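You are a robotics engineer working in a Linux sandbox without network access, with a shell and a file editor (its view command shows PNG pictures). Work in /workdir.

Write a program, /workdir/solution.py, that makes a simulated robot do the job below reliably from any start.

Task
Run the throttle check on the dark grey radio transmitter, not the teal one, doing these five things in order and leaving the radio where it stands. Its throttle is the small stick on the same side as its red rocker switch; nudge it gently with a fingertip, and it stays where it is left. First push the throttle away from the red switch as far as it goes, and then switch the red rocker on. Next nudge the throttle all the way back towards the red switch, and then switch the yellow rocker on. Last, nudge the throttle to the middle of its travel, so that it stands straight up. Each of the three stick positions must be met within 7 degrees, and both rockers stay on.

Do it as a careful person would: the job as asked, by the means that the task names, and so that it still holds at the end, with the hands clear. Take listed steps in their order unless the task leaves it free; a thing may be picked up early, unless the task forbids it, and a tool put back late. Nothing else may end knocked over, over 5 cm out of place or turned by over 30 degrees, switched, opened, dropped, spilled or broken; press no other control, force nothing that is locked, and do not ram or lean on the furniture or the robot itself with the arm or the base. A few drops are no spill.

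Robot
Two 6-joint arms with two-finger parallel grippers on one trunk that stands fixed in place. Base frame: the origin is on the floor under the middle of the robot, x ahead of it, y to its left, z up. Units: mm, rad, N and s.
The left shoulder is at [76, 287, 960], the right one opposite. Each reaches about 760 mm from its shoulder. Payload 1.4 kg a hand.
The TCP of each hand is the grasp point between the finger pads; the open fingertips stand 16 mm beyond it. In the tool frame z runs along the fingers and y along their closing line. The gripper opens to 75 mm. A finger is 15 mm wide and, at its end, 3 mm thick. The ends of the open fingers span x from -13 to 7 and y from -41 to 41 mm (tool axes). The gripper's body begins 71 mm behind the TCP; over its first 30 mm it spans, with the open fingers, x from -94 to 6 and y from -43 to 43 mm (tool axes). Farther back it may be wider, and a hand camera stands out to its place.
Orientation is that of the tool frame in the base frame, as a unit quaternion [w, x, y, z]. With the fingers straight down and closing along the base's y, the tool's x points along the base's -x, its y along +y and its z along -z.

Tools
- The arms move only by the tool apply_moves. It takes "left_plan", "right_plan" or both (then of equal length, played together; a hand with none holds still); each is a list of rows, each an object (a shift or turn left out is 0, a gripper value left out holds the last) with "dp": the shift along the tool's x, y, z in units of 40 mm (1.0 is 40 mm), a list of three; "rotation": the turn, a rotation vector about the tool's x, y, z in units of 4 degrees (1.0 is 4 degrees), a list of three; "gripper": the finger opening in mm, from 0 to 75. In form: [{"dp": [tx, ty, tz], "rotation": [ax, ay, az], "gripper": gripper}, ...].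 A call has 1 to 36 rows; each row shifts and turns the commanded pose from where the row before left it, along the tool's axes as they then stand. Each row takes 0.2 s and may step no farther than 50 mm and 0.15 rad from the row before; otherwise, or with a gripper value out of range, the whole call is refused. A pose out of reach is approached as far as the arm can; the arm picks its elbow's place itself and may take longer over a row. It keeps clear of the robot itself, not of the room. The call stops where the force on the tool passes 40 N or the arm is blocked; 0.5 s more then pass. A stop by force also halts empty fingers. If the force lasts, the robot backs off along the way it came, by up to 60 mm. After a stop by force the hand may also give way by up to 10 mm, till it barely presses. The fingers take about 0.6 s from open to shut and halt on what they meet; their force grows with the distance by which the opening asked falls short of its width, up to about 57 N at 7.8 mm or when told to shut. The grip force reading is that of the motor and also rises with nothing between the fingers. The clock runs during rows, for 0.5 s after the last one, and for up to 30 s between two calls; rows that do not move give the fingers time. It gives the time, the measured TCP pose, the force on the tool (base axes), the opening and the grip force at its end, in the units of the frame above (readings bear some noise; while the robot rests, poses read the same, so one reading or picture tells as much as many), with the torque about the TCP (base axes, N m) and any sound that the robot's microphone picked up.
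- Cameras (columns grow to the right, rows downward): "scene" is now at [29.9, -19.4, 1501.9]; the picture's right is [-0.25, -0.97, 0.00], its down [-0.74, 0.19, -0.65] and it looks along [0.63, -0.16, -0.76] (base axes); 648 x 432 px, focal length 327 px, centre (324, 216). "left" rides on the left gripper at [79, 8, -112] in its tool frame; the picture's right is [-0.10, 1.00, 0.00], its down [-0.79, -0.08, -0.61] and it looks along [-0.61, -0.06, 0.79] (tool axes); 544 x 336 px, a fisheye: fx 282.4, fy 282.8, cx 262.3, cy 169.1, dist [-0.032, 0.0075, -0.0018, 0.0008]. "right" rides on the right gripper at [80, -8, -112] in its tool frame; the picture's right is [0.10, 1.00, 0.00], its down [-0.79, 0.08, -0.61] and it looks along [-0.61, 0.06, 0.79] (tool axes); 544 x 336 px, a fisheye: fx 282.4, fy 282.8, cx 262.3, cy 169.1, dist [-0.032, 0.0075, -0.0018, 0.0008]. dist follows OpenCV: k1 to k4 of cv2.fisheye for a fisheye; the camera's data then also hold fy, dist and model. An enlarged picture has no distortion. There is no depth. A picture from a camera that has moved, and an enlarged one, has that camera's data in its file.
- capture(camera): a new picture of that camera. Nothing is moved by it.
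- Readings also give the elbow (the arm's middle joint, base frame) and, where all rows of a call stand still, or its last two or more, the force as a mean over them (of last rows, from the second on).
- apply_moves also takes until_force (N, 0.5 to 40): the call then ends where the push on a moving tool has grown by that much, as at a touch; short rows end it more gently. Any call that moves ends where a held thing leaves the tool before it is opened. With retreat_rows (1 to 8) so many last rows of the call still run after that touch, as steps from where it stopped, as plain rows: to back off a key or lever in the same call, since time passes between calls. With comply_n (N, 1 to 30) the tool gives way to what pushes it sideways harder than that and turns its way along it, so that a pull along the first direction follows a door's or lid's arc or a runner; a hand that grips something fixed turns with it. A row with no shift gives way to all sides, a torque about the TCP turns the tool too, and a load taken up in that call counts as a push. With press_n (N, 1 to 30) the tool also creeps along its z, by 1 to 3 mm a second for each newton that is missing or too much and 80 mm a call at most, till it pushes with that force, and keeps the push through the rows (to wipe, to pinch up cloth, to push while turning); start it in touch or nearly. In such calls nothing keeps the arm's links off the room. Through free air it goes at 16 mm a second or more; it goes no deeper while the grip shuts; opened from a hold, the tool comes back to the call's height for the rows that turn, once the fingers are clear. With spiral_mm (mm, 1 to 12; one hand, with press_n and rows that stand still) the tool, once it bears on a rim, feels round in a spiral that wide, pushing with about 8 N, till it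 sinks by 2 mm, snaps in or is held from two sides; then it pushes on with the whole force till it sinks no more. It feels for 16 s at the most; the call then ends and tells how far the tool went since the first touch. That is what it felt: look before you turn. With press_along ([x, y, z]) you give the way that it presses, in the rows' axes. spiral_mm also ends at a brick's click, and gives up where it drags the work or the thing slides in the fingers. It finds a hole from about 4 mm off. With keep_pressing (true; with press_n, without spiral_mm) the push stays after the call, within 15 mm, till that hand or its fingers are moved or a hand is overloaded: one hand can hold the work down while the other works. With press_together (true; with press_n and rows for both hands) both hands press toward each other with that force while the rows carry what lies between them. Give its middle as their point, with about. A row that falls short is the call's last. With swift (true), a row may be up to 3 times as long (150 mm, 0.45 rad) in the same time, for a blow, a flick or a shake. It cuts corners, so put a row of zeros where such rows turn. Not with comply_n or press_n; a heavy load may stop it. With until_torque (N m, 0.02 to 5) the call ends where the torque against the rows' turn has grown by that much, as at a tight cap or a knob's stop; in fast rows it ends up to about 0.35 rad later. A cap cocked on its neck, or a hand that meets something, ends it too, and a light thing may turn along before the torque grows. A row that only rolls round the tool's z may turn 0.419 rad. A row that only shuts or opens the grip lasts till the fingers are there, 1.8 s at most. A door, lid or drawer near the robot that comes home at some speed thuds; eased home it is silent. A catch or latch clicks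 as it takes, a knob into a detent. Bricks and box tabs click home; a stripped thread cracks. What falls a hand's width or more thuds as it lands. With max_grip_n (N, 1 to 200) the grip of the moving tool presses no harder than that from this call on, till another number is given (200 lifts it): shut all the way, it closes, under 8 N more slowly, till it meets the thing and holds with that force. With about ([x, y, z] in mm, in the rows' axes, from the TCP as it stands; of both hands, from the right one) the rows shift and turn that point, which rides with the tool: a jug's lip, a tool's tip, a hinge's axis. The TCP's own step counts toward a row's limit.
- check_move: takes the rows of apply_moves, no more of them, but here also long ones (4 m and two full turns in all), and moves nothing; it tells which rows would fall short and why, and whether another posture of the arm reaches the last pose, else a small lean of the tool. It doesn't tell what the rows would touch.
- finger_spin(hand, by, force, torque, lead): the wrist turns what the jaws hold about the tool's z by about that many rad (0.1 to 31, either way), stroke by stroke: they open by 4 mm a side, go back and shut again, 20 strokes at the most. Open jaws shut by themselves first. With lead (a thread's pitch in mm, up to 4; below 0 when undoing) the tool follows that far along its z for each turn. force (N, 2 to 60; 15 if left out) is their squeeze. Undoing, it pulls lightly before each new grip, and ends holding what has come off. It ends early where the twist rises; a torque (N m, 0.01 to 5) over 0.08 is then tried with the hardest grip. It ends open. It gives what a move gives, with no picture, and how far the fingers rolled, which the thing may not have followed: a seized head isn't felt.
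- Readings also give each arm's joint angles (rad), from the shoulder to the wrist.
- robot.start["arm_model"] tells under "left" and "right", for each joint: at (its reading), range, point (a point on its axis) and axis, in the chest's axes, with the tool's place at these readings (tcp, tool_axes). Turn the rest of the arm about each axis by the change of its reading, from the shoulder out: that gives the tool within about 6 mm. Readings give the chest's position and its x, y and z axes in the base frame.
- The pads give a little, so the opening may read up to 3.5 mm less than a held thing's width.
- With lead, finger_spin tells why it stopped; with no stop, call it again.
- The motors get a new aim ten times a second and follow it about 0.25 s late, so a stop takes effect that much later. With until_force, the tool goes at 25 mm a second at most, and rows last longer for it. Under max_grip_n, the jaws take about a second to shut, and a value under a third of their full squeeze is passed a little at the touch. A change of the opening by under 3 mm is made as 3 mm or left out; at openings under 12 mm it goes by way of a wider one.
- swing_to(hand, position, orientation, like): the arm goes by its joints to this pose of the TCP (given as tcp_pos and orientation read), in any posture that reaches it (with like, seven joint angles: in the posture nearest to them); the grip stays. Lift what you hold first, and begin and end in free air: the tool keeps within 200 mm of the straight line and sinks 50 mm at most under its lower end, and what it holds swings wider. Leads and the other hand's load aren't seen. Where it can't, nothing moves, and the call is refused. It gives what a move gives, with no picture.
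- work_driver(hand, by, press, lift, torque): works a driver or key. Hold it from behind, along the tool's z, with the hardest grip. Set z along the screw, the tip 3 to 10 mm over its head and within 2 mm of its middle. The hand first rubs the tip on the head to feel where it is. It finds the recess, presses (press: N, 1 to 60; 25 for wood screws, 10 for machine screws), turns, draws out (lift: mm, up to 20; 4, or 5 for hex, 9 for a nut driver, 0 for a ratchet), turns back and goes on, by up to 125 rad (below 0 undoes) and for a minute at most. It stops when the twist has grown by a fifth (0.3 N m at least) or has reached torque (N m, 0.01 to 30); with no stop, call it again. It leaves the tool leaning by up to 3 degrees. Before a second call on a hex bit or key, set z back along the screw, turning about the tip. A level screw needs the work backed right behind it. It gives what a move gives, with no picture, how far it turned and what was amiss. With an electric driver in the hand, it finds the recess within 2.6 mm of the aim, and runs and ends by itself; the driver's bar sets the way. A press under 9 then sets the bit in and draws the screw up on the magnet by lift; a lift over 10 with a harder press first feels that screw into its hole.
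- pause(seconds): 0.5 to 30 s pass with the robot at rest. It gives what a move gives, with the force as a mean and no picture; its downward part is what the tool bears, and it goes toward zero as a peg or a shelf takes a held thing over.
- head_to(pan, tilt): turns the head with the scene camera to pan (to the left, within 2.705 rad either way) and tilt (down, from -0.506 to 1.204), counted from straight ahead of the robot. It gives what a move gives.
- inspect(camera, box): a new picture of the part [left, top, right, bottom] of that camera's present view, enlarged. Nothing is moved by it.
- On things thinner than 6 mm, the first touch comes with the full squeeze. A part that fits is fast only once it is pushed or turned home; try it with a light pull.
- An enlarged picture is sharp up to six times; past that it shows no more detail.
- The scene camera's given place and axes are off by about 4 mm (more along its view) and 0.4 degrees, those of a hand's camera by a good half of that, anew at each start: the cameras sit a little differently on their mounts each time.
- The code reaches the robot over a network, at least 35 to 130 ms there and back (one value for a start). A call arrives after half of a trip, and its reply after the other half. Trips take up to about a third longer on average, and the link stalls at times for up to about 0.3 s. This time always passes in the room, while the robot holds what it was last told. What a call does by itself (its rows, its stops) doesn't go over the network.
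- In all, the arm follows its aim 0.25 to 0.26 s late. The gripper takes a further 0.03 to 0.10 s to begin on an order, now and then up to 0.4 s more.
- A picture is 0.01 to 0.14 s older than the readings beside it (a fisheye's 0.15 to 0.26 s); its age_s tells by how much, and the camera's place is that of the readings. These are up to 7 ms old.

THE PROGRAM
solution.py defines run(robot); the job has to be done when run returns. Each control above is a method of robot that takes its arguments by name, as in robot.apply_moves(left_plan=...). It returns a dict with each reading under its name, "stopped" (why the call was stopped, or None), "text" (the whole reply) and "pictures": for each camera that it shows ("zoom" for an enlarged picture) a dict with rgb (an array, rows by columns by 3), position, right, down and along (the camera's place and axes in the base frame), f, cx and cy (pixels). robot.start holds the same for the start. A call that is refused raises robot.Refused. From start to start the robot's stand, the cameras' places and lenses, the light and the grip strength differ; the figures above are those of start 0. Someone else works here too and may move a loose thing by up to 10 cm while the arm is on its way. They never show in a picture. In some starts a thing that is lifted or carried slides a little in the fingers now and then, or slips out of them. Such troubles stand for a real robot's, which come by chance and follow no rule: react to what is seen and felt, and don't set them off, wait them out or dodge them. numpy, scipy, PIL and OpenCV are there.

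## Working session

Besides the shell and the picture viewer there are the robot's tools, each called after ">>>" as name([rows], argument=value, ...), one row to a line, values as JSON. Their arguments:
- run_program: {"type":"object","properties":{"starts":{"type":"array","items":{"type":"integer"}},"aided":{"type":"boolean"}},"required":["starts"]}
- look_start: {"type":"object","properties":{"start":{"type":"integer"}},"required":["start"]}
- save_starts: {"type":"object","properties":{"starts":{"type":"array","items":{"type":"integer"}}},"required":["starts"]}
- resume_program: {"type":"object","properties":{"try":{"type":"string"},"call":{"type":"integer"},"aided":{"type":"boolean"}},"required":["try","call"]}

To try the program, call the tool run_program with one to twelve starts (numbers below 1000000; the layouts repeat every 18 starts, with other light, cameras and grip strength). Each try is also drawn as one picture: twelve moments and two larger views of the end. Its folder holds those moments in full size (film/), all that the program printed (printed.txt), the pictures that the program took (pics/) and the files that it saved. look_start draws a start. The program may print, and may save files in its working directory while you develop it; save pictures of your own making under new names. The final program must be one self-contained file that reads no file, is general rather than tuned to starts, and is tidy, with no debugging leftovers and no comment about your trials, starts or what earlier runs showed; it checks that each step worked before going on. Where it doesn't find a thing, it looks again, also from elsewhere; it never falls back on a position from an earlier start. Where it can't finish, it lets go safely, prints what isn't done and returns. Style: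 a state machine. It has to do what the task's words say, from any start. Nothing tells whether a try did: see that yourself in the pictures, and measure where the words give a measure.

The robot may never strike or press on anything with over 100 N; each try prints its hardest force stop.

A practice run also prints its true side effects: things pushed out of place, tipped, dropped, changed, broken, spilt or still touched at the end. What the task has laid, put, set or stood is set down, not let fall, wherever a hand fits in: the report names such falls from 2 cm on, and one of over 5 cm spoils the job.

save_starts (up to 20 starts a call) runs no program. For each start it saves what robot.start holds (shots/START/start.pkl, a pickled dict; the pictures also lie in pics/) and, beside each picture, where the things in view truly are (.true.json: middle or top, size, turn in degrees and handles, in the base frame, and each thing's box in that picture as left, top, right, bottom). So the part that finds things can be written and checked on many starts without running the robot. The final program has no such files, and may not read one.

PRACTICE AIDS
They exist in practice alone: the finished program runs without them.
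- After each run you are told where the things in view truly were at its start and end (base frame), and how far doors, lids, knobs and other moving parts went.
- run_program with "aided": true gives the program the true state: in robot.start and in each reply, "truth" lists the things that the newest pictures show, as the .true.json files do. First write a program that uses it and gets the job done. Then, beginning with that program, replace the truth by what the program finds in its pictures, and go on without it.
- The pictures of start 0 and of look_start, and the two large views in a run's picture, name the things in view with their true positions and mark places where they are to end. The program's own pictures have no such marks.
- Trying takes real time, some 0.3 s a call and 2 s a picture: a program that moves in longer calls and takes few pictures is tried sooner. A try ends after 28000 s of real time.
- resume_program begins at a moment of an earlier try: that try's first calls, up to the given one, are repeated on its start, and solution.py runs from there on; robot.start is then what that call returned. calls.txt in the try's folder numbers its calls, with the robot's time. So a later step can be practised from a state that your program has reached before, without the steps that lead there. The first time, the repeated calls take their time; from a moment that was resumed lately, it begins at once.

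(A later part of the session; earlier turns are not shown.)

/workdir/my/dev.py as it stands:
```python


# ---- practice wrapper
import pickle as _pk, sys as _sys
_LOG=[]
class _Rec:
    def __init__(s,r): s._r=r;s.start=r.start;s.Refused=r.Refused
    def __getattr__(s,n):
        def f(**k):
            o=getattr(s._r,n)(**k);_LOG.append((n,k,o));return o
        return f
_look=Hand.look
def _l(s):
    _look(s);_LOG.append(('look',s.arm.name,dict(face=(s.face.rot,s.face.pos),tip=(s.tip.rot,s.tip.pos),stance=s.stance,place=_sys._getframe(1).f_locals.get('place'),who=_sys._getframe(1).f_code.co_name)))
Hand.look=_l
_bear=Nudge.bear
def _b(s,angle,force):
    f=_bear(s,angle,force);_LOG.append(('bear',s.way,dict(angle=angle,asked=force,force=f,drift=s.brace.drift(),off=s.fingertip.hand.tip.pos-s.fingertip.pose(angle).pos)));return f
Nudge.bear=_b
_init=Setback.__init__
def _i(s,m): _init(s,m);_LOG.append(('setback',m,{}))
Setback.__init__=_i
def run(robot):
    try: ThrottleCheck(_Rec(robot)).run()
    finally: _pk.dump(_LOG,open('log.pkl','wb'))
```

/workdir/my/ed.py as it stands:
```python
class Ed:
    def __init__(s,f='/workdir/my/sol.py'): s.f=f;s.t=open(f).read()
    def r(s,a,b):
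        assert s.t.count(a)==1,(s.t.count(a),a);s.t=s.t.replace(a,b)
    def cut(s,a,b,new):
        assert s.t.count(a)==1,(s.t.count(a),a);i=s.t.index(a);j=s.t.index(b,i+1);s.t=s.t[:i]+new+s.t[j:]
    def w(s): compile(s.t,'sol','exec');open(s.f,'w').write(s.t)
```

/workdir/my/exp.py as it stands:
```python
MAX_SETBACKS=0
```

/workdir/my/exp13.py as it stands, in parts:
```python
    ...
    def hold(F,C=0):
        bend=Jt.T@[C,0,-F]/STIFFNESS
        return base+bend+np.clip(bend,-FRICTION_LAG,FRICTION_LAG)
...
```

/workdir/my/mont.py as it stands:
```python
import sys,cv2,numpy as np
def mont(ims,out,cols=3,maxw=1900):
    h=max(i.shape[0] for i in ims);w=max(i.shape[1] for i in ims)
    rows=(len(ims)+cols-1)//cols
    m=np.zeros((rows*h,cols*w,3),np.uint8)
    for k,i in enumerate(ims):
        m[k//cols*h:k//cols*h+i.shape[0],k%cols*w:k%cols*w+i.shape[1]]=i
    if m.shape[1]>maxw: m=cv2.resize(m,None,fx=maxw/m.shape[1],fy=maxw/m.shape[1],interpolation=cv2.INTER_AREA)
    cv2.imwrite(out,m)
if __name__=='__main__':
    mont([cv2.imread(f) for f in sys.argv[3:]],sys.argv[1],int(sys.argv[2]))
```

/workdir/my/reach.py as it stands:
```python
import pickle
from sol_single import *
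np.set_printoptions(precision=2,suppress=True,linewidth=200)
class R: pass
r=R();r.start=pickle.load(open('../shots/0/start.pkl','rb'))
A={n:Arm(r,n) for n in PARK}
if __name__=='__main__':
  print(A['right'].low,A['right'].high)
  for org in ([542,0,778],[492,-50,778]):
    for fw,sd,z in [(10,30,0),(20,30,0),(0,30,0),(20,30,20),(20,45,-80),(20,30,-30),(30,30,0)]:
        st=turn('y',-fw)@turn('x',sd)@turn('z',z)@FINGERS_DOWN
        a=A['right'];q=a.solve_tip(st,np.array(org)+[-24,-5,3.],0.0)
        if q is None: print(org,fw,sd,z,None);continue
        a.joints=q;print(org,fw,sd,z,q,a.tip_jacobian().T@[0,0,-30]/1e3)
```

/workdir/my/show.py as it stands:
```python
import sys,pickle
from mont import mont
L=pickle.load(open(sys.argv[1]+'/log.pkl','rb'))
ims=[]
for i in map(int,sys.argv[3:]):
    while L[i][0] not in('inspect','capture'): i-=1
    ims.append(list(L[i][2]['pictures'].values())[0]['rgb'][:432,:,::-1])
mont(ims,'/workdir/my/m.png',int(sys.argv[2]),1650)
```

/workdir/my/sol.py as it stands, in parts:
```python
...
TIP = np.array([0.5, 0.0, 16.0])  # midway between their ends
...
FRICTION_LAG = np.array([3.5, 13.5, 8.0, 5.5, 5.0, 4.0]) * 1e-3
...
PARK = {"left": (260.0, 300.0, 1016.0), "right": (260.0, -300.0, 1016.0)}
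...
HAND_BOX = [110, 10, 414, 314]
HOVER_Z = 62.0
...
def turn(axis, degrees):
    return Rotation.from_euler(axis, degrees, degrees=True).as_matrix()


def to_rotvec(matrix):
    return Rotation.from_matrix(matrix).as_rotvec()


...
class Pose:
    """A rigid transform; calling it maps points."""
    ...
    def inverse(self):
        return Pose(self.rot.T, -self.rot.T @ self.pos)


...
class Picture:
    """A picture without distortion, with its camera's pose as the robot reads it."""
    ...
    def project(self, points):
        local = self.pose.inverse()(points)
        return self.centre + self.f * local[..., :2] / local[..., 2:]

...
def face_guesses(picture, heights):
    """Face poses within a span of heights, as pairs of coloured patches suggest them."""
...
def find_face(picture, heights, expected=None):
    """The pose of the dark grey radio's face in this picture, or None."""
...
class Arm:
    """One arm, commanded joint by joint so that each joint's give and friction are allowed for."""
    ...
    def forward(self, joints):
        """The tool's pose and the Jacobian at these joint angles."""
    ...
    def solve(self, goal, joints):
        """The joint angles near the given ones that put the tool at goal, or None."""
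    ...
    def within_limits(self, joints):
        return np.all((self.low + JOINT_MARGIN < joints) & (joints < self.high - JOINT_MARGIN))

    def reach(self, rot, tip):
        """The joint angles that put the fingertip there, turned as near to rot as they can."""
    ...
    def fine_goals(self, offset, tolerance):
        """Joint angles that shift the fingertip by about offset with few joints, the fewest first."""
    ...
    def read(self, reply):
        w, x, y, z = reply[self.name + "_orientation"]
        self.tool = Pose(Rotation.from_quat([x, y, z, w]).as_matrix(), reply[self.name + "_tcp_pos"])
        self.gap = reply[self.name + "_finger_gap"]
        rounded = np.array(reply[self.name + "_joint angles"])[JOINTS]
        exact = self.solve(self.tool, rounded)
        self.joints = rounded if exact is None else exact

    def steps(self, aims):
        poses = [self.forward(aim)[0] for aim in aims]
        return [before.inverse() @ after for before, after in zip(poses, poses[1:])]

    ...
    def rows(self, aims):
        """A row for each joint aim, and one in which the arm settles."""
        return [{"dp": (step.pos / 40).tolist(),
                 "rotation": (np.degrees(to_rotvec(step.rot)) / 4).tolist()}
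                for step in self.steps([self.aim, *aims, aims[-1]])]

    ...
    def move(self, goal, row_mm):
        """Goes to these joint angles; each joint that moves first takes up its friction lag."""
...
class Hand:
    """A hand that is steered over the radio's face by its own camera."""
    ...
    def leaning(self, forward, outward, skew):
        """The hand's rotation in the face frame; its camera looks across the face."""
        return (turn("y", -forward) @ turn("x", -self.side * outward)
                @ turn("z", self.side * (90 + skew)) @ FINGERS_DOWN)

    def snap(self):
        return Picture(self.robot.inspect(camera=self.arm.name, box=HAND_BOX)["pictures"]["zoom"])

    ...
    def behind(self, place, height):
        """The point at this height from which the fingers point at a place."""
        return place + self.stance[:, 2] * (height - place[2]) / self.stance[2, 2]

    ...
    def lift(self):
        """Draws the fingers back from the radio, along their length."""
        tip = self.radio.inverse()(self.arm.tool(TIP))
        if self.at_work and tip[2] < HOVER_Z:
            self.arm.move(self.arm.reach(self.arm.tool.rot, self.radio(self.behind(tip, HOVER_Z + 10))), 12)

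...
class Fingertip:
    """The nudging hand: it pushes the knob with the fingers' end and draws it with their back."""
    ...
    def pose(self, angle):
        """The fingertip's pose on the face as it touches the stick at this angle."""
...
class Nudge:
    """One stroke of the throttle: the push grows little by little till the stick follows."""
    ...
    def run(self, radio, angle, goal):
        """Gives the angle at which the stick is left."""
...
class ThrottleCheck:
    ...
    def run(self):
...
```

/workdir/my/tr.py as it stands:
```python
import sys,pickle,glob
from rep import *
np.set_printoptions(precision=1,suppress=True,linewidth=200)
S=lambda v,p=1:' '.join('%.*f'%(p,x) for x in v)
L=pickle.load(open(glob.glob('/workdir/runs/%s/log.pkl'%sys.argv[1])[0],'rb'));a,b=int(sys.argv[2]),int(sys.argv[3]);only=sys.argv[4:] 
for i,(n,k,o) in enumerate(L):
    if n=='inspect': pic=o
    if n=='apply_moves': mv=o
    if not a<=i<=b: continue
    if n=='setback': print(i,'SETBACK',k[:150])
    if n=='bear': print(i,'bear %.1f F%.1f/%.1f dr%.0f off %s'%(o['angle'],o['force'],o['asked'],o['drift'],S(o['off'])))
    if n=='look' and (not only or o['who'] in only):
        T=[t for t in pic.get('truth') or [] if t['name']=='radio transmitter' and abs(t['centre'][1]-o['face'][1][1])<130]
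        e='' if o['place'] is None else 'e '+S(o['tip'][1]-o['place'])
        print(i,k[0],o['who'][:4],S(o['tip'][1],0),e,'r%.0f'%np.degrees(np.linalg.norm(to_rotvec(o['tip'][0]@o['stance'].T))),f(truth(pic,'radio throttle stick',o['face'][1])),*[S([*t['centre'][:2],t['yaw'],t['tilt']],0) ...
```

```bash
cd /workdir/my && python3 - <<'E'
from ed import Ed
e=Ed()
e.cut('        tip = self.radio.inverse()(self.arm.tool(TIP))','        if np.abs(self.arm.joints - self.arm.parked)','''        tip = self.radio.inverse()(self.arm.tool(TIP))
        if tip[2] < HOVER_Z:
            clear = self.radio(self.behind(tip, HOVER_Z + 10))
            self.arm.move(self.arm.reach(self.arm.tool.rot, clear), 12)

    def withdraw(self):
        """Takes the hand off the radio and parks it out of the head camera's way."""
        if self.at_work:
            self.lift()
            self.at_work = False
''')
e.w()
E
cat > mock.py <<'E'
import pickle,sol
from sol import *
class R:
    start=pickle.load(open('../shots/0/start.pkl','rb'))
    class Refused(Exception): pass
    def __getattr__(s,n): return lambda **k:{}
F=Pose(np.eye(3),[542,0,778]);W=dict(a=-13.,r={52:-7,-52:-7})
def cmd(s,aims,gripper=None,partner_aims=None):
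    s.rows(aims)
    for a,p in((s,aims),(s.partner,partner_aims)):
        if p is None: continue
        a.aim=p[-1]
        if partner_aims is None:
            a.joints=np.clip(a.joints,a.aim-FRICTION_LAG,a.aim+FRICTION_LAG);a.tool=a.forward(a.joints)[0]
    if gripper is not None: s.gap=gripper
Arm.command=cmd
def look(s): s.face=F;s.tip=F.inverse()@s.arm.tool@Pose(np.eye(3),TIP)
Hand.look=look;Hand.calibrate=lambda s,r:setattr(s,'tip_in_camera',1)
ThrottleCheck.close_ups=lambda s:[0];sol.find_face=lambda *a,**k:F;sol.red_side=lambda *a:1
sol.stick_angle=lambda *a,**k:W['a'];sol.rocker_angle=lambda p,f,y:W['r'][y]
_p=Arm.press
def pr(s,f): _p(s,f);W['r'][52 if s.name=='left' else -52]=7 if f>10 else -7
Arm.press=pr
_b=Nudge.bear
def b(s,a,f):
    f=_b(s,a,f);W['a']=np.clip(W['a']+s.way*max(0,f-15)*5,-26,26);return f
Nudge.bear=b;_k=Fingertip.is_on_knob;Fingertip.is_on_knob=lambda s,a:_k(s,a) or True
run(R())
E
python3 mock.py; cat sol.py dev.py exp.py > ../solution.py
```

```text
done: throttle pushed away from the red switch (+26.0 degrees)
done: red rocker switched on (+7.0 degrees)
THROTTLE_BACK: the throttle stands at -11 degrees instead of -26
done: throttle nudged back towards the red switch (-25.1 degrees)
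done: yellow rocker switched on (+7.0 degrees)
done: throttle nudged to the middle (-0.5 degrees)
done: last look with the hands clear (-0.5 degrees)
```

```bash
cd /workdir/my && cat sol.py dev.py exp.py > ../solution.py
```

```text
(no output)
```

>>> run_program(starts=[0], aided=true)

```text
start 0: the program ran to its end; ended at 35 s after 23 calls; force stops 0; side effects: none; picture: runs/018_start0/film.png
truly, at the start (base frame, mm): radio throttle stick middle [535.0, 45.0, 800.0], turned to -13.0 degrees (shut -26.0, open 26.0); radio power switch middle [492.0, 52.0, 783.0], turned to -7.0 degrees (shut -7.0, open 7.0); radio arm switch middle [492.0, -52.0, 783.0], turned to -7.0 degrees (shut -7.0, open 7.0); radio power switch middle [492.0, -248.0, 783.0], turned to -7.0 degrees (shut -7.0, open 7.0); radio roll stick middle [542.0, -45.0, 801.0], turned to 0.0 degrees (shut -26.0, open 26.0); radio throttle stick middle [529.0, -255.0, 797.0], turned to -26.0 degrees (shut -26.0, open 26.0); battery pack middle [470.0, 200.0, 759.0], turned 0.0 degrees; radio transmitter middle [533.0, 0.0, 759.0], turned -90.0 degrees; radio arm switch middle [492.0, -352.0, 783.0], turned to -7.0 degrees (shut -7.0, open 7.0); radio transmitter middle [533.0, -300.0, 759.0], turned -90.0 degrees; radio roll stick middle [542.0, -345.0, 801.0], turned to 0.0 degrees (shut -26.0, open 26.0); sign stand middle [473.0, 400.0, 781.0], turned -90.0 degrees; battery pack middle [610.0, 200.0, 762.0], turned -6.0 degrees
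truly, at the end (base frame, mm): radio throttle stick middle [535.0, 45.0, 800.0], turned to -13.0 degrees (shut -26.0, open 26.0); radio power switch middle [492.0, 52.0, 783.0], turned to -7.0 degrees (shut -7.0, open 7.0); radio arm switch middle [492.0, -52.0, 783.0], turned to -7.0 degrees (shut -7.0, open 7.0); radio power switch middle [492.0, -248.0, 783.0], turned to -7.0 degrees (shut -7.0, open 7.0); radio arm switch middle [492.0, -352.0, 783.0], turned to -7.0 degrees (shut -7.0, open 7.0); sign stand middle [473.0, 400.0, 781.0], turned -90.0 degrees; battery pack middle [470.0, 200.0, 759.0], turned 0.0 degrees; radio throttle stick middle [529.0, -255.0, 797.0], turned to -26.0 degrees (shut -26.0, open 26.0); radio roll stick middle [542.0, -345.0, 801.0], turned to 0.0 degrees (shut -26.0, open 26.0); radio transmitter middle [533.0, -300.0, 759.0], turned -90.0 degrees; radio roll stick middle [542.0, -45.0, 801.0], turned to 0.0 degrees (shut -26.0, open 26.0); battery pack middle [610.0, 200.0, 762.0], turned -6.0 degrees
truly, parts that move: radio throttle stick turns from -26 (shut) to 26 (open) degrees: -13 at the start, -13 to -13 on the way, -13 at the end; radio power switch turns from -7 (shut) to 7 (open) degrees: -7 at the start, -7 to -7 on the way, -7 at the end; radio arm switch turns from -7 (shut) to 7 (open) degrees: -7 at the start, -7 to -7 on the way, -7 at the end; radio power switch turns from -7 (shut) to 7 (open) degrees: -7 at the start, -7 to -7 on the way, -7 at the end; radio roll stick turns from -26 (shut) to 26 (open) degrees: 0 at the start, 0 to 0 on the way, 0 at the end; radio throttle stick turns from -26 (shut) to 26 (open) degrees: -26 at the start, -26 to -26 on the way, -26 at the end; radio arm switch turns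 from -7 (shut) to 7 (open) degrees: -7 at the start, -7 to -7 on the way, -7 at the end; radio roll stick turns from -26 (shut) to 26 (open) degrees: 0 at the start, 0 to 0 on the way, 0 at the end
THROTTLE_AWAY: the radio has moved
not done: throttle pushed away from the red switch; red rocker switched on; throttle nudged back towards the red switch; yellow rocker switched on; throttle nudged to the middle; last look with the hands clear
```

```bash
cd /workdir/my && python3 tr.py 018_start0 0 99; python3 - <<'E'
import pickle
from sol import *
np.set_printoptions(precision=1,suppress=True)
L=pickle.load(open('../runs/018_start0/log.pkl','rb'))
for i,(n,k,o) in enumerate(L):
    if n=='inspect':
        P=Picture(o['pictures']['zoom']);F=find_face(P,(700,860))
        print(i,k['camera'],None if F is None else (F.pos,np.degrees(to_rotvec(F.rot))))
E
```

```text
20 l arri 16 97 41 e 7.1 42.1 41.5 r3 -13.0 533 0 -90 0
23 SETBACK the radio has moved
4 scene (array([547.9,  -3.7, 778.3]), array([-0.2,  0. , -0.3]))
6 left (array([550.2,  -3.5, 780.2]), array([ 0.9, -4. , -1. ]))
8 left (array([549.4,  -4.5, 779.7]), array([ 0.8, -4.1, -0.9]))
10 left (array([547.9,  -5.6, 779.6]), array([ 0.6, -4.1, -0.8]))
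13 right (array([ 540.2, -305.5,  777.7]), array([-1.4, -0.1, -0.7]))
15 right (array([542.9,  -3.6, 772.2]), array([-1.1, -0.1, -0.6]))
19 left (array([573.1, -10.8, 800.4]), array([  0. , -10.3,  -1.1]))
22 left (array([539.5,  -5.3, 767.8]), array([ 0.8, -2.9, -1. ]))
```

```bash
cd /workdir/my && python3 - <<'E'
import pickle
from sol import *
np.set_printoptions(precision=1,suppress=True)
L=pickle.load(open('../runs/018_start0/log.pkl','rb'))
for i,(n,k,o) in enumerate(L):
    if 16<=i<=23 and 'clock' in o: print(i,n,len(k.get('left_plan',[])),o['clock'],o['left_tcp_pos'],o['left_joint angles'],o['left_force'],[p.get('age_s') for p in o['pictures'].values()])
print(L[19][2].keys())
print(L[18][2]['text'][:300]);print(L[21][2]['text'][:300])
E
python3 show.py ../runs/018_start0 3 13 19 22
```

```text
16 apply_moves 0 22.3 [258.6, 300.0, 1017.1] [-0.002, -0.103, 0.0, 1.775, 1.47, 1.569, -0.002] [2.5, -0.1, 1.5] []
17 apply_moves 5 24.1 [258.5, 300.2, 1017.1] [-0.002, -0.101, 0.0, 1.775, 1.471, 1.571, -0.002] [0.9, -0.6, -0.1] []
18 apply_moves 20 28.7 [583.0, 94.0, 857.7] [0.154, 1.297, 0.0, 0.438, 1.319, 1.03, 1.705] [-13.0, 1.4, -0.1] []
21 apply_moves 7 30.8 [567.6, 79.4, 855.3] [0.19, 1.176, 0.0, 0.679, 1.197, 1.047, 1.735] [11.0, -0.6, 0.3] []
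dict_keys(['stopped', 'text', '1.37 times; it has an f, cx and cy of its own', 'truth', 'pictures'])
clock: 28.7
left_tcp_pos: [583.0, 94.0, 857.7]
left_orientation: [-0.189, -0.666, 0.695, -0.194]
left_force: [-13.0, 1.4, -0.1]
left_moment: [-0.03, -0.61, 0.0]
left_finger_gap: 66.9
left_grip_force: 0.2
left_joint angles: [0.154, 1.297, 0.0, 0.438, 1.319, 1.03, 1.705]
left_elbow: [331.1, 257.9, 103
clock: 30.8
left_tcp_pos: [567.6, 79.4, 855.3]
left_orientation: [-0.188, -0.665, 0.699, -0.183]
left_force: [11.0, -0.6, 0.3]
left_moment: [-0.01, 0.01, -0.01]
left_finger_gap: 66.9
left_grip_force: 0.1
left_joint angles: [0.19, 1.176, 0.0, 0.679, 1.197, 1.047, 1.735]
left_elbow: [318.8, 249.9, 106
```

View /workdir/my/m.png

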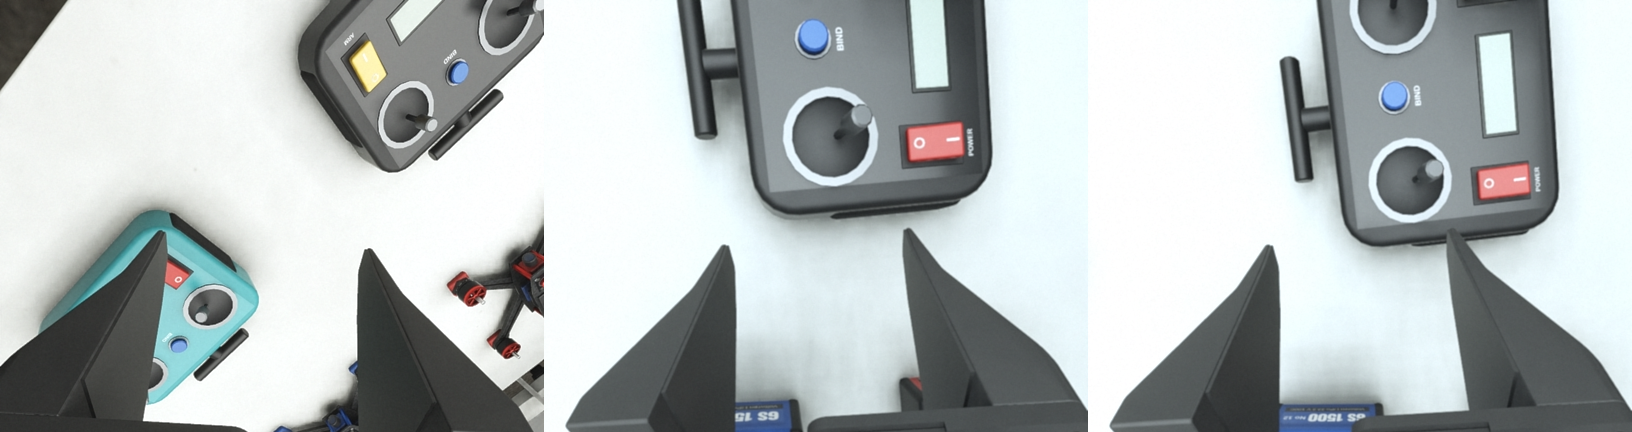

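```bash
cd /workdir/my && python3 - <<'E'
import pickle,glob
from sol import *
from reach import A
np.set_printoptions(precision=2,suppress=True,linewidth=200)
L=pickle.load(open('../runs/018_start0/log.pkl','rb'))
a=A['left']
for i in (18,21):
    a.read(L[i][2]);P=Picture(L[i+1][2]['pictures']['zoom']);o=L[i][2]
    print(a.tool.inverse()(P.pose.pos),L[i+1][2]['pictures']['zoom'].get('age_s'),a.forward(a.joints)[1].T@np.r_[np.array(o['left_force'])/1e3,o['left_moment']])
# tilt error against elbow angle in earlier unloaded looks
R=[]
for f in sorted(glob.glob('../runs/*_start0/log.pkl')):
    L=pickle.load(open(f,'rb'))
    for n,k,o in L:
        if n=='apply_moves': mv=o
        if n=='look' and k=='left' and o['tip'][1][2]>35:
            q=mv['left_joint angles'];R.append((q[3],q[1],q[4],np.degrees(to_rotvec(o['face'][0]))[1],o['face'][1][2],int(f[8:11])))
R=np.array(sorted(R));print(R[:9]);print(R[9::8])
E
```

```text
[  79.32    8.11 -112.4 ] 0.22 [ 1.95  0.78  1.7   1.91 -0.14 -0.89]
[  79.17    8.17 -112.21] 0.206 [-2.11 -1.29 -2.32 -2.13  0.25  0.48]Traceback (most recent call last):
  File "<stdin>", line 14, in <module>
ValueError: not enough values to unpack (expected 3, got 2)
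```

```bash
cd /workdir/my && python3 - <<'E'
import pickle,glob
from sol import *
np.set_printoptions(precision=2,suppress=True,linewidth=200)
R=[]
for f in sorted(glob.glob('../runs/*_start0/log.pkl')):
    L=pickle.load(open(f,'rb'));p=q=np.zeros(7)
    if len(L[0])!=3: continue
    for n,k,o in L:
        if n=='apply_moves' and 'left_plan' in k: p=q;q=np.array(o['left_joint angles'])
        if n=='look' and k=='left' and o['tip'][1][2]>33:
            R.append((*q[[3,1,4]],*np.sign(q-p)[[3,1,4]],np.degrees(to_rotvec(o['face'][0]))[1],*o['face'][1][[0,2]].round(),int(f[8:11])))
R=np.array(sorted(R));print(R[::max(1,len(R)//16)])
E
```

```text
Traceback (most recent call last):
  File "<stdin>", line 7, in <module>
IndexError: list index out of range
```

```bash
cd /workdir/my && cat > tl.py <<'E'
import pickle,glob
from sol import *
np.set_printoptions(precision=2,suppress=True,linewidth=200)
R=[]
for f in sorted(glob.glob('../runs/*_start0/log.pkl')):
    L=pickle.load(open(f,'rb'));p=q=np.zeros(7)
    if not L or len(L[0])!=3: continue
    for n,k,o in L:
        if n=='apply_moves' and 'left_plan' in k: p=q;q=np.array(o['left_joint angles'])
        if n=='look' and k=='left' and o['tip'][1][2]>33:
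            R.append((*q[[3,1,4]],*np.sign(q-p)[[3,1,4]],np.degrees(to_rotvec(o['face'][0]))[1],*o['face'][1][[0,2]].round(),int(f[8:11])))
R=np.array(sorted(R));print(R[::max(1,len(R)//16)])
E
python3 tl.py; ls ../runs/018_start0/film | head -20
```

```text
[[  0.44   1.3    1.32  -1.     1.    -1.   -10.31 573.   800.    18.  ]
 [  1.06   0.98   0.73  -1.     1.    -1.    -4.23 571.   779.     6.  ]
 [  1.16   0.9    0.81  -1.     1.    -1.    -4.17 545.   779.     6.  ]
 [  1.2    0.98   0.66  -1.     1.    -1.    -4.23 543.   777.    13.  ]
 [  1.21   0.92   0.7   -1.    -1.     1.    -4.29 545.   780.     9.  ]
 [  1.22   0.9    0.73  -1.     1.    -1.    -4.12 545.   778.    10.  ]
 [  1.23   0.9    0.72  -1.     1.    -1.    -4.13 544.   778.     8.  ]
 [  1.24   0.89   0.72  -1.     1.    -1.    -4.1  544.   778.    12.  ]
 [  1.28   0.93   0.62  -1.    -1.     1.    -4.36 543.   780.    13.  ]
 [  1.32   0.94   0.24   1.    -1.    -1.    -4.4  596.   785.     6.  ]
 [  1.32   0.9    0.63   0.     0.    -1.    -4.12 545.   778.    12.  ]
 [  1.32   0.9    0.63   0.     1.     1.    -4.03 544.   779.    12.  ]
 [  1.33   0.87   0.63  -1.     1.     1.    -4.12 545.   780.    12.  ]
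 [  1.33   0.86   0.64   1.    -1.     1.    -4.18 544.   781.    12.  ]
 [  1.36   0.82   0.69   1.    -1.    -1.    -4.14 543.   782.     6.  ]
 [  1.42   0.8    0.61   1.    -1.     1.    -4.24 546.   782.     9.  ]
 [  1.44   0.82   0.58   1.    -1.    -1.    -4.04 543.   782.    11.  ]
 [  1.44   0.8    0.59  -1.    -1.     1.    -4.09 545.   782.    12.  ]
 [  1.44   0.81   0.57   1.    -1.    -1.    -4.05 543.   782.    11.  ]]
00_0s.png
01_6s.png
02_6s.png
03_6s.png
04_12s.png
05_12s.png
06_18s.png
07_18s.png
08_24s.png
09_31s.png
10_31s.png
11_35s.png
```

```bash
cd /workdir/my && sed -n 17,21p ../runs/018_start0/calls.txt | cut -c1-100; cat > exp2.py <<'E'
def run(robot):
    for i in range(3):
        P=Picture(robot.inspect(camera='left',box=HAND_BOX)['pictures']['zoom']);F=find_face(P,(700,860))
        r=robot.pause(seconds=.5)
        print(F.pos.round(),np.degrees(to_rotvec(F.rot)).round(1),r['left_joint angles'])
E
cat sol.py exp2.py > ../solution.py
```

```text
17 22.3 s apply_moves
18 24.1 s apply_moves
19 28.7 s apply_moves
20 28.8 s inspect
21 30.8 s apply_moves
```

>>> resume_program(try="018_start0", call=19)

```text
start 0: the program ran to its end; ended at 32 s after 6 calls; force stops 0; side effects: none; picture: runs/019_start0/film.png
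truly, at the start (base frame, mm): radio throttle stick middle [535.0, 45.0, 800.0], turned to -13.0 degrees (shut -26.0, open 26.0); radio power switch middle [492.0, 52.0, 783.0], turned to -7.0 degrees (shut -7.0, open 7.0); radio arm switch middle [492.0, -52.0, 783.0], turned to -7.0 degrees (shut -7.0, open 7.0); radio power switch middle [492.0, -248.0, 783.0], turned to -7.0 degrees (shut -7.0, open 7.0); radio roll stick middle [542.0, -45.0, 801.0], turned to 0.0 degrees (shut -26.0, open 26.0); radio throttle stick middle [529.0, -255.0, 797.0], turned to -26.0 degrees (shut -26.0, open 26.0); battery pack middle [470.0, 200.0, 759.0], turned 0.0 degrees; radio transmitter middle [533.0, 0.0, 759.0], turned -90.0 degrees; radio arm switch middle [492.0, -352.0, 783.0], turned to -7.0 degrees (shut -7.0, open 7.0); radio transmitter middle [533.0, -300.0, 759.0], turned -90.0 degrees; radio roll stick middle [542.0, -345.0, 801.0], turned to 0.0 degrees (shut -26.0, open 26.0); sign stand middle [473.0, 400.0, 781.0], turned -90.0 degrees; battery pack middle [610.0, 200.0, 762.0], turned -6.0 degrees
truly, at the end (base frame, mm): radio throttle stick middle [535.0, 45.0, 800.0], turned to -13.0 degrees (shut -26.0, open 26.0); radio power switch middle [492.0, 52.0, 783.0], turned to -7.0 degrees (shut -7.0, open 7.0); radio arm switch middle [492.0, -52.0, 783.0], turned to -7.0 degrees (shut -7.0, open 7.0); radio bind button middle [546.0, 0.0, 781.0], slid to -0.0 (shut 0.0, open 3.0); battery pack middle [610.0, 200.0, 762.0], turned -6.0 degrees; radio transmitter middle [533.0, 0.0, 759.0], turned -90.0 degrees; battery pack middle [470.0, 200.0, 759.0], turned 0.0 degrees; quadcopter nose right motor middle [790.0, 72.0, 766.0], turned to 0.0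 degrees (shut 0.0, open 360.0); video goggles middle [677.0, 358.0, 789.0], turned -80.0 degrees; quadcopter nose left motor middle [790.0, -72.0, 766.0], turned to 0.0 degrees (shut 0.0, open 360.0); quadcopter middle [876.0, 0.0, 784.0], turned -180.0 degrees; sign stand middle [473.0, 400.0, 781.0], turned -90.0 degrees; radio power switch middle [492.0, -248.0, 783.0], turned to -7.0 degrees (shut -7.0, open 7.0); radio arm switch middle [492.0, -352.0, 783.0], turned to -7.0 degrees (shut -7.0, open 7.0); radio throttle stick middle [529.0, -255.0, 797.0], turned to -26.0 degrees (shut -26.0, open 26.0); video monitor channel dial middle [910.0, 225.0, 794.0], turned to 0.0 degrees (shut 0.0, open 180.0)
truly, parts that move: radio throttle stick turns from -26 (shut) to 26 (open) degrees: -13 at the start, -13 to -13 on the way, -13 at the end; radio power switch turns from -7 (shut) to 7 (open) degrees: -7 at the start, -7 to -7 on the way, -7 at the end; radio arm switch turns from -7 (shut) to 7 (open) degrees: -7 at the start, -7 to -7 on the way, -7 at the end; radio power switch turns from -7 (shut) to 7 (open) degrees: -7 at the start, -7 to -7 on the way, -7 at the end; radio roll stick turns from -26 (shut) to 26 (open) degrees: 0 at the start, 0 to 0 on the way, 0 at the end; radio throttle stick turns from -26 (shut) to 26 (open) degrees: -26 at the start, -26 to -26 on the way, -26 at the end; radio arm switch turns from -7 (shut) to 7 (open) degrees: -7 at the start, -7 to -7 on the way, -7 at the end; radio roll stick turns from -26 (shut) to 26 (open) degrees: 0 at the start, 0 to 0 on the way, 0 at the end
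[573. -11. 800.] [  0.  -10.3  -1.1] [0.154, 1.297, 0.0, 0.443, 1.304, 1.03, 1.705]
[559.  -8. 784.] [ 0.6 -5.7 -1. ] [0.154, 1.297, 0.0, 0.435, 1.304, 1.03, 1.705]
[553.  -7. 774.] [ 0.9 -3.6 -1. ] [0.155, 1.297, 0.0, 0.435, 1.304, 1.03, 1.705]
```

```bash
cd /workdir/my && cat > exp2.py <<'E'
def run(robot):
    t=ThrottleCheck(robot);h=t.hands[1];a=h.arm
    for x in t.hands.values(): x.withdraw()
    def go(fw,z,mm,n=3):
        R=h.leaning(fw,31,-2);p=np.array([552,52+.6*z,778+z])
        a.move(a.solve(Pose(R,p-R@TIP),a.parked),mm);s='%d %d %d el%.2f'%(fw,z,mm,a.joints[2])
        for i in range(n):
            F=find_face(h.snap(),(700,860));r=robot.pause(seconds=.5)
            s+=' |%.0f %.1f F%.0f'%(F.pos[2],np.degrees(to_rotvec(F.rot))[1],r['left_force'][0]) if F else ' |-'
        print(s)
    go(8,62,25);go(3,62,6);go(0,62,6);go(-2,62,6,5);go(-3,45,6);go(8,62,6)
    a.move(a.parked,35);go(2,62,25,5)
    a.move(a.parked,35);go(-3,62,10,5)
E
cat sol.py exp2.py > ../solution.py
```

```text
(no output)
```

>>> run_program(starts=[0], aided=true)

```text
start 0: the program ran to its end; ended at 74 s after 73 calls; force stops 0; side effects: none; picture: runs/020_start0/film.png
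truly, at the start (base frame, mm): radio throttle stick middle [535.0, 45.0, 800.0], turned to -13.0 degrees (shut -26.0, open 26.0); radio power switch middle [492.0, 52.0, 783.0], turned to -7.0 degrees (shut -7.0, open 7.0); radio arm switch middle [492.0, -52.0, 783.0], turned to -7.0 degrees (shut -7.0, open 7.0); radio power switch middle [492.0, -248.0, 783.0], turned to -7.0 degrees (shut -7.0, open 7.0); radio roll stick middle [542.0, -45.0, 801.0], turned to 0.0 degrees (shut -26.0, open 26.0); radio throttle stick middle [529.0, -255.0, 797.0], turned to -26.0 degrees (shut -26.0, open 26.0); battery pack middle [470.0, 200.0, 759.0], turned 0.0 degrees; radio transmitter middle [533.0, 0.0, 759.0], turned -90.0 degrees; radio arm switch middle [492.0, -352.0, 783.0], turned to -7.0 degrees (shut -7.0, open 7.0); radio transmitter middle [533.0, -300.0, 759.0], turned -90.0 degrees; radio roll stick middle [542.0, -345.0, 801.0], turned to 0.0 degrees (shut -26.0, open 26.0); sign stand middle [473.0, 400.0, 781.0], turned -90.0 degrees; battery pack middle [610.0, 200.0, 762.0], turned -6.0 degrees
truly, at the end (base frame, mm): radio throttle stick middle [535.0, 45.0, 800.0], turned to -13.0 degrees (shut -26.0, open 26.0); radio power switch middle [492.0, 52.0, 783.0], turned to -7.0 degrees (shut -7.0, open 7.0); radio arm switch middle [492.0, -52.0, 783.0], turned to -7.0 degrees (shut -7.0, open 7.0); radio bind button middle [546.0, 0.0, 781.0], slid to -0.0 (shut 0.0, open 3.0); battery pack middle [610.0, 200.0, 762.0], turned -6.0 degrees; radio transmitter middle [533.0, 0.0, 759.0], turned -90.0 degrees; battery pack middle [470.0, 200.0, 759.0], turned 0.0 degrees; quadcopter nose right motor middle [790.0, 72.0, 766.0], turned to 0.0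 degrees (shut 0.0, open 360.0); video goggles middle [677.0, 358.0, 789.0], turned -80.0 degrees; quadcopter nose left motor middle [790.0, -72.0, 766.0], turned to 0.0 degrees (shut 0.0, open 360.0); sign stand middle [473.0, 400.0, 781.0], turned -90.0 degrees; radio power switch middle [492.0, -248.0, 783.0], turned to -7.0 degrees (shut -7.0, open 7.0); radio arm switch middle [492.0, -352.0, 783.0], turned to -7.0 degrees (shut -7.0, open 7.0); quadcopter middle [876.0, 0.0, 784.0], turned -180.0 degrees; radio throttle stick middle [529.0, -255.0, 797.0], turned to -26.0 degrees (shut -26.0, open 26.0); radio roll stick middle [542.0, -345.0, 801.0], turned to 0.0 degrees (shut -26.0, open 26.0)
truly, parts that move: radio throttle stick turns from -26 (shut) to 26 (open) degrees: -13 at the start, -13 to -13 on the way, -13 at the end; radio power switch turns from -7 (shut) to 7 (open) degrees: -7 at the start, -7 to -7 on the way, -7 at the end; radio arm switch turns from -7 (shut) to 7 (open) degrees: -7 at the start, -7 to -7 on the way, -7 at the end; radio power switch turns from -7 (shut) to 7 (open) degrees: -7 at the start, -7 to -7 on the way, -7 at the end; radio roll stick turns from -26 (shut) to 26 (open) degrees: 0 at the start, 0 to 0 on the way, 0 at the end; radio throttle stick turns from -26 (shut) to 26 (open) degrees: -26 at the start, -26 to -26 on the way, -26 at the end; radio arm switch turns from -7 (shut) to 7 (open) degrees: -7 at the start, -7 to -7 on the way, -7 at the end; radio roll stick turns from -26 (shut) to 26 (open) degrees: 0 at the start, 0 to 0 on the way, 0 at the end
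8 62 25 el1.25 |775 -4.1 F-7 |775 -4.1 F-7 |775 -4.1 F-5
3 62 6 el1.11 |774 -4.2 F-8 |774 -4.2 F-6 |774 -4.2 F-6
0 62 6 el0.98 |774 -4.1 F-10 |774 -4.1 F-9 |774 -4.1 F-8
-2 62 6 el0.89 |773 -4.1 F-8 |773 -4.1 F-7 |773 -4.0 F-7 |773 -4.1 F-8 |773 -4.0 F-7
-3 45 6 el0.88 |774 -4.1 F-6 |774 -4.1 F-7 |774 -4.1 F-5
8 62 6 el1.22 |776 -4.3 F5 |777 -4.2 F6 |776 -4.2 F6
2 62 25 el1.07 |774 -4.2 F-7 |774 -4.2 F-6 |774 -4.2 F-6 |774 -4.2 F-5 |774 -4.2 F-4
-3 62 10 el0.87 |773 -4.2 F-7 |773 -4.1 F-7 |773 -4.2 F-8 |773 -4.2 F-7 |773 -4.1 F-6
```

```bash
cd /workdir/my && python3 - <<'E'
from ed import Ed
e=Ed()
e.r('[0.05, 0.05, 0.3, 0.02, 0.05, 0.02]','[0.05, 0.05, 0.75, 0.02, 0.05, 0.02]')
e.r('''        for forward in (0, 2, 4, 7, 10, 15, 20):
            tilted = turn("y", -forward) @ rot
            joints = self.solve(Pose(tilted, tip - tilted @ TIP), self.parked)
''','''        for spin, forward in REACH_CONCESSIONS:
            turned = turn("y", -forward) @ turn("z", self.side * spin) @ rot
            joints = self.solve(Pose(turned, tip - turned @ TIP), self.parked)
''')
e.r('FINGERS_DOWN = np','REACH_CONCESSIONS = [(0, 0), (2, 0), (4, 0), (6, 0), (8, 0), (8, 1), (8, 3), (8, 6), (8, 12), (8, 20)]\nFINGERS_DOWN = np')
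e.r('''        model = robot.start["arm_model"][name]
''','''        self.side = np.sign(PARK[name][1])
        model = robot.start["arm_model"][name]
''')
e.r('''        self.side = np.sign(PARK[name][1])
        self.tip_in_camera''','''        self.side = self.arm.side
        self.tip_in_camera''')
e.cut('        offset, rot = self.radio.rot @ (place','    def settle','''        offset = self.radio.rot @ (place - self.tip.pos)
        whole = self.arm.reach(self.face.rot @ self.stance, self.arm.tool(TIP) + offset)
        for joints in self.arm.fine_goals(offset, tolerance):
            strayed = np.linalg.norm(to_rotvec(self.arm.steps([whole, joints])[0].rot))
            if np.abs(offset).max() < 7 and strayed < self.leeway and self.arm.within_limits(joints):
                return joints
        return whole

''')
e.r('def face_guesses(picture, heights):','def face_guesses(picture, low, high):')
e.r('Face poses within a span of heights, as','Face poses in a box from low to high, as')
e.r('heights[0] < guess.pos[2] < heights[1]','np.all((low < guess.pos) & (guess.pos < high))')
e.r('def find_face(picture, heights, expected=None)','def find_face(picture, low, high, expected=None)')
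e.r('[], face_guesses(picture, heights))','[], face_guesses(picture, low, high))')
e.r('        height = self.radio.pos[2]\n','')
e.r('(height - 60, height + 60), self.face','self.radio.pos - 70, self.radio.pos + 70, self.face')
e.r('find_face(picture, (500, 1000))','find_face(picture, *WORK_SPACE)')
e.r('HAND_BOX = ','WORK_SPACE = np.array([[0.0, -950.0, 500.0], [950.0, 950.0, 1000.0]])\nHAND_BOX = ')
e.r('lean opening y wall_x','lean opening top_y wall_x');e.r('67, 55.0,','67, 56.0,');e.r('59, 32.0,','59, 38.0,')
e.r('np.sign(self.y) * self.hold.y,','np.sign(self.y) * self.hold.top_y + span[1],')
e.w()
E
python3 mock.py | tail -1; cat sol.py dev.py exp.py > ../solution.py
```

```text
done: last look with the hands clear (-0.5 degrees)
```

>>> run_program(starts=[0], aided=true)

```text
start 0: the program ran to its end; ended at 103 s after 103 calls; force stops 0; side effects: radio was pushed out of place; picture: runs/021_start0/film.png
truly, at the start (base frame, mm): radio throttle stick middle [535.0, 45.0, 800.0], turned to -13.0 degrees (shut -26.0, open 26.0); radio power switch middle [492.0, 52.0, 783.0], turned to -7.0 degrees (shut -7.0, open 7.0); radio arm switch middle [492.0, -52.0, 783.0], turned to -7.0 degrees (shut -7.0, open 7.0); radio power switch middle [492.0, -248.0, 783.0], turned to -7.0 degrees (shut -7.0, open 7.0); radio roll stick middle [542.0, -45.0, 801.0], turned to 0.0 degrees (shut -26.0, open 26.0); radio throttle stick middle [529.0, -255.0, 797.0], turned to -26.0 degrees (shut -26.0, open 26.0); battery pack middle [470.0, 200.0, 759.0], turned 0.0 degrees; radio transmitter middle [533.0, 0.0, 759.0], turned -90.0 degrees; radio arm switch middle [492.0, -352.0, 783.0], turned to -7.0 degrees (shut -7.0, open 7.0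); radio transmitter middle [533.0, -300.0, 759.0], turned -90.0 degrees; radio roll stick middle [542.0, -345.0, 801.0], turned to 0.0 degrees (shut -26.0, open 26.0); sign stand middle [473.0, 400.0, 781.0], turned -90.0 degrees; battery pack middle [610.0, 200.0, 762.0], turned -6.0 degrees
truly, at the end (base frame, mm): radio throttle stick middle [478.0, 16.0, 800.0], turned to -8.1 degrees (shut -26.0, open 26.0); radio power switch middle [436.0, 36.0, 783.0], turned to -7.0 degrees (shut -7.0, open 7.0); radio arm switch middle [407.0, -64.0, 783.0], turned to -7.0 degrees (shut -7.0, open 7.0); radio power switch middle [492.0, -248.0, 783.0], turned to -7.0 degrees (shut -7.0, open 7.0); radio arm switch middle [492.0, -352.0, 783.0], turned to -7.0 degrees (shut -7.0, open 7.0); sign stand middle [473.0, 400.0, 781.0], turned -90.0 degrees; battery pack middle [470.0, 200.0, 759.0], turned 0.0 degrees; radio throttle stick middle [529.0, -255.0, 797.0], turned to -26.0 degrees (shut -26.0, open 26.0); radio roll stick middle [542.0, -345.0, 801.0], turned to 0.0 degrees (shut -26.0, open 26.0); radio transmitter middle [533.0, -300.0, 759.0], turned -90.0 degrees; radio roll stick middle [457.0, -71.0, 801.0], turned to 0.0 degrees (shut -26.0, open 26.0); radio bind button middle [474.0, -29.0, 781.0], slid to -0.0 (shut 0.0, open 3.0); radio transmitter middle [461.0, -26.0, 759.0], turned -106.0 degrees; battery pack middle [610.0, 200.0, 762.0], turned -6.0 degrees
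truly, parts that move: radio throttle stick turns from -26 (shut) to 26 (open) degrees: -13 at the start, -13 to -11.7 on the way, -11.7 at the end; radio power switch turns from -7 (shut) to 7 (open) degrees: -7 at the start, -7 to -7 on the way, -7 at the end; radio arm switch turns from -7 (shut) to 7 (open) degrees: -7 at the start, -7 to -7 on the way, -7 at the end; radio power switch turns from -7 (shut) to 7 (open) degrees: -7 at the start, -7 to -7 on the way, -7 at the end; radio roll stick turns from -26 (shut) to 26 (open) degrees: 0 at the start, 0 to 0 on the way, 0 at the end; radio throttle stick turns from -26 (shut) to 26 (open) degrees: -26 at the start, -26 to -26 on the way, -26 at the end; radio arm switch turns from -7 (shut) to 7 (open) degrees: -7 at the start, -7 to -7 on the way, -7 at the end; radio roll stick turns from -26 (shut) to 26 (open) degrees: 0 at the start, 0 to 0 on the way, 0 at the end
THROTTLE_AWAY: the left camera does not see the radio
not done: throttle pushed away from the red switch; red rocker switched on; throttle nudged back towards the red switch; yellow rocker switched on; throttle nudged to the middle; last look with the hands clear
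```

```bash
cd /workdir/my && python3 tr.py 021_start0 0 75; python3 tr.py 021_start0 76 999 read_stick
```

```text
20 l arri 27 97 62 e 17.2 41.5 62.5 r9 -13.0 533 0 -90 0
23 l sett 17 80 45 e 2.7 -0.8 2.9 r1 -13.0 533 0 -90 0
26 l sett 8 66 14 e -3.4 -0.1 -3.8 r1 -13.0 533 0 -90 0
29 l sett 15 65 22 e 3.8 -1.7 4.3 r1 -13.0 533 0 -90 0
32 l sett 9 66 17 e -2.5 -0.3 -1.2 r1 -13.0 533 0 -90 0
35 l sett 9 66 13 e -2.8 -0.3 -5.1 r1 -13.0 533 0 -90 0
38 l sett 12 66 17 e 0.4 -0.6 -1.2 r0 -13.0 533 0 -90 0
41 l sett 11 59 3 e 2.0 3.4 1.2 r1 -13.0 533 0 -90 0
44 l sett 11 55 4 e 1.4 -0.3 1.4 r2 -13.0 533 0 -90 0
47 l touc 7 55 2 e 1.3 -1.1 3.5 r2 -13.0 533 0 -90 0
51 r arri -76 28 54 e -55.2 -16.8 32.1 r2 -13.0 533 0 -90 0
53 l read 7 55 2  r3 -13.0 533 0 -90 0
56 r sett -51 41 40 e -1.7 2.0 -2.0 r0 -13.0 533 0 -90 0
59 r sett -20 44 23 e 0.6 -0.2 0.1 r0 -13.0 533 0 -90 0
62 r sett -15 46 22 e -0.2 1.2 0.1 r0 -13.0 533 0 -90 0
65 r touc -14 45 21 e -2.8 0.6 -1.4 r0 -12.9 533 0 -90 0
67 bear -12.4 F1.5/1.5 dr1 off -1.3 0.6 -1.4
69 l read 7 55 2  r3 -12.9 533 0 -90 0
71 r stro -14 44 21  r1 -12.9 533 0 -90 0
73 bear -13.4 F3.1/3.1 dr2 off -0.3 -0.1 -1.4
75 l read 7 55 2  r3 -12.8 533 0 -90 0
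79 bear -13.4 F4.6/4.6 dr2 off 0.1 -0.9 -1.4
81 l read 7 55 2  r3 -12.8 533 0 -90 0
85 bear -13.4 F6.1/6.1 dr3 off 0.3 -1.2 -1.5
87 l read 7 54 2  r3 -12.8 533 0 -90 0
91 bear -13.4 F7.6/7.6 dr3 off 0.4 -1.3 -1.4
93 l read 7 55 2  r3 -12.8 533 0 -90 0
97 bear -13.4 F9.1/9.1 dr4 off 0.6 -1.6 -1.4
99 l read 7 55 2  r3 -12.8 533 0 -90 0
103 bear -13.4 F10.6/10.6 dr4 off 0.6 -1.7 -1.4
105 l read 7 54 2  r3 -12.7 533 0 -90 0
109 bear -13.2 F12.1/12.1 dr5 off 0.6 -1.9 -1.5
111 l read 7 55 2  r3 -12.7 533 0 -90 0
115 bear -13.2 F13.6/13.6 dr5 off 0.7 -2.0 -1.5
117 l read 7 55 2  r3 -12.6 533 0 -90 0
121 bear -13.2 F15.1/15.1 dr7 off 0.8 -2.1 -1.5
123 l read 7 54 2  r3 -12.6 533 0 -90 0
127 bear -13.2 F16.6/16.6 dr8 off 0.9 -2.3 -1.5
129 l read 7 54 2  r3 -12.5 533 0 -90 0
133 bear -13.0 F18.1/18.1 dr8 off 0.9 -2.5 -1.6
135 l read 7 54 2  r3 -12.5 533 0 -90 0
139 bear -13.2 F19.6/19.6 dr9 off 1.1 -2.6 -1.6
141 l read 7 54 2  r3 -12.4 533 0 -90 0
145 bear -12.8 F21.1/21.1 dr10 off 1.0 -2.8 -1.6
147 l read 7 54 2  r4 -12.1 533 0 -90 0
151 bear -13.0 F22.6/22.6 dr10 off 1.3 -3.1 -1.6
153 l read 7 54 2  r3 -11.7 533 0 -90 0
157 bear -12.4 F24.0/24.0 dr130 off 1.3 -3.3 -1.7
160 SETBACK the left camera does not see the radio
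162 bear -12.4 F0.0/0.0 dr8 off 1.3 -3.3 -1.7
```

```bash
cd /workdir/my && cat > crop.py <<'E'
import sys,pickle,glob,cv2,numpy as np
from sol import *
L=pickle.load(open(glob.glob('/workdir/runs/%s/log.pkl'%sys.argv[1])[0],'rb'));h=int(sys.argv[2]);ims=[]
for i in map(int,sys.argv[3:]):
    j=i
    while L[j][0]!='inspect': j-=1
    P=Picture(L[j][2]['pictures']['zoom'])
    c=P.project(Pose(*L[i][2]['face'])([-5,45,20])) if L[i][0]=='look' and h<250 else (272,272)
    ims.append(cv2.resize(cv2.getRectSubPix(P.rgb,(2*h,2*h),tuple(map(float,c))),(450,450),interpolation=cv2.INTER_CUBIC))
cv2.imwrite('/workdir/my/m.png',(255*(np.hstack(ims)[...,::-1]/255.)**.8).astype(np.uint8))
E
python3 crop.py 021_start0 100 69 153 71 155
```

```text
(no output)
```

View /workdir/my/m.png

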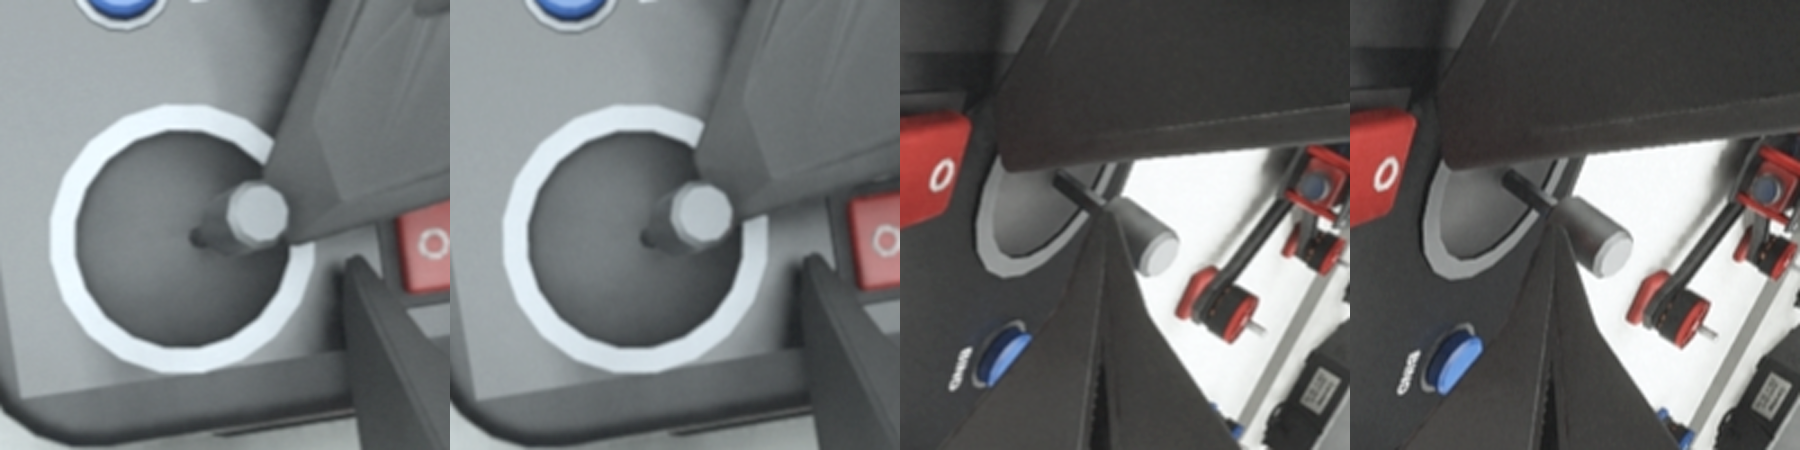

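```bash
cd /workdir/my && python3 - <<'E'
import pickle
from sol import *
np.set_printoptions(precision=2,suppress=True,linewidth=200)
L=pickle.load(open('../runs/021_start0/log.pkl','rb'))
for i in (64,90,120,144,150,156,161):
    o=L[i][2];print(i,o['left_tcp_pos'],o['right_tcp_pos'],o['right_force'],o['right_finger_gap'],o['left_finger_gap'],o['stopped'],np.array(o['right_joint angles'])[4:])
print([(t['name'][6:12],t['centre'],t.get('now'),t.get('yaw'),t.get('tilt')) for t in L[158][2]['truth'] if t['name'] in('radio transmitter','radio throttle stick')])
for i in (47,153):
    R,p=L[i][2]['tip'];print([p+R@[x,y,0] for x in(-5.5,5.5) for y in(33.5,-33.5)])
E
python3 crop.py 021_start0 272 153 155 158
```

```text
Traceback (most recent call last):
  File "<stdin>", line 6, in <module>
KeyError: 'left_tcp_pos'
```

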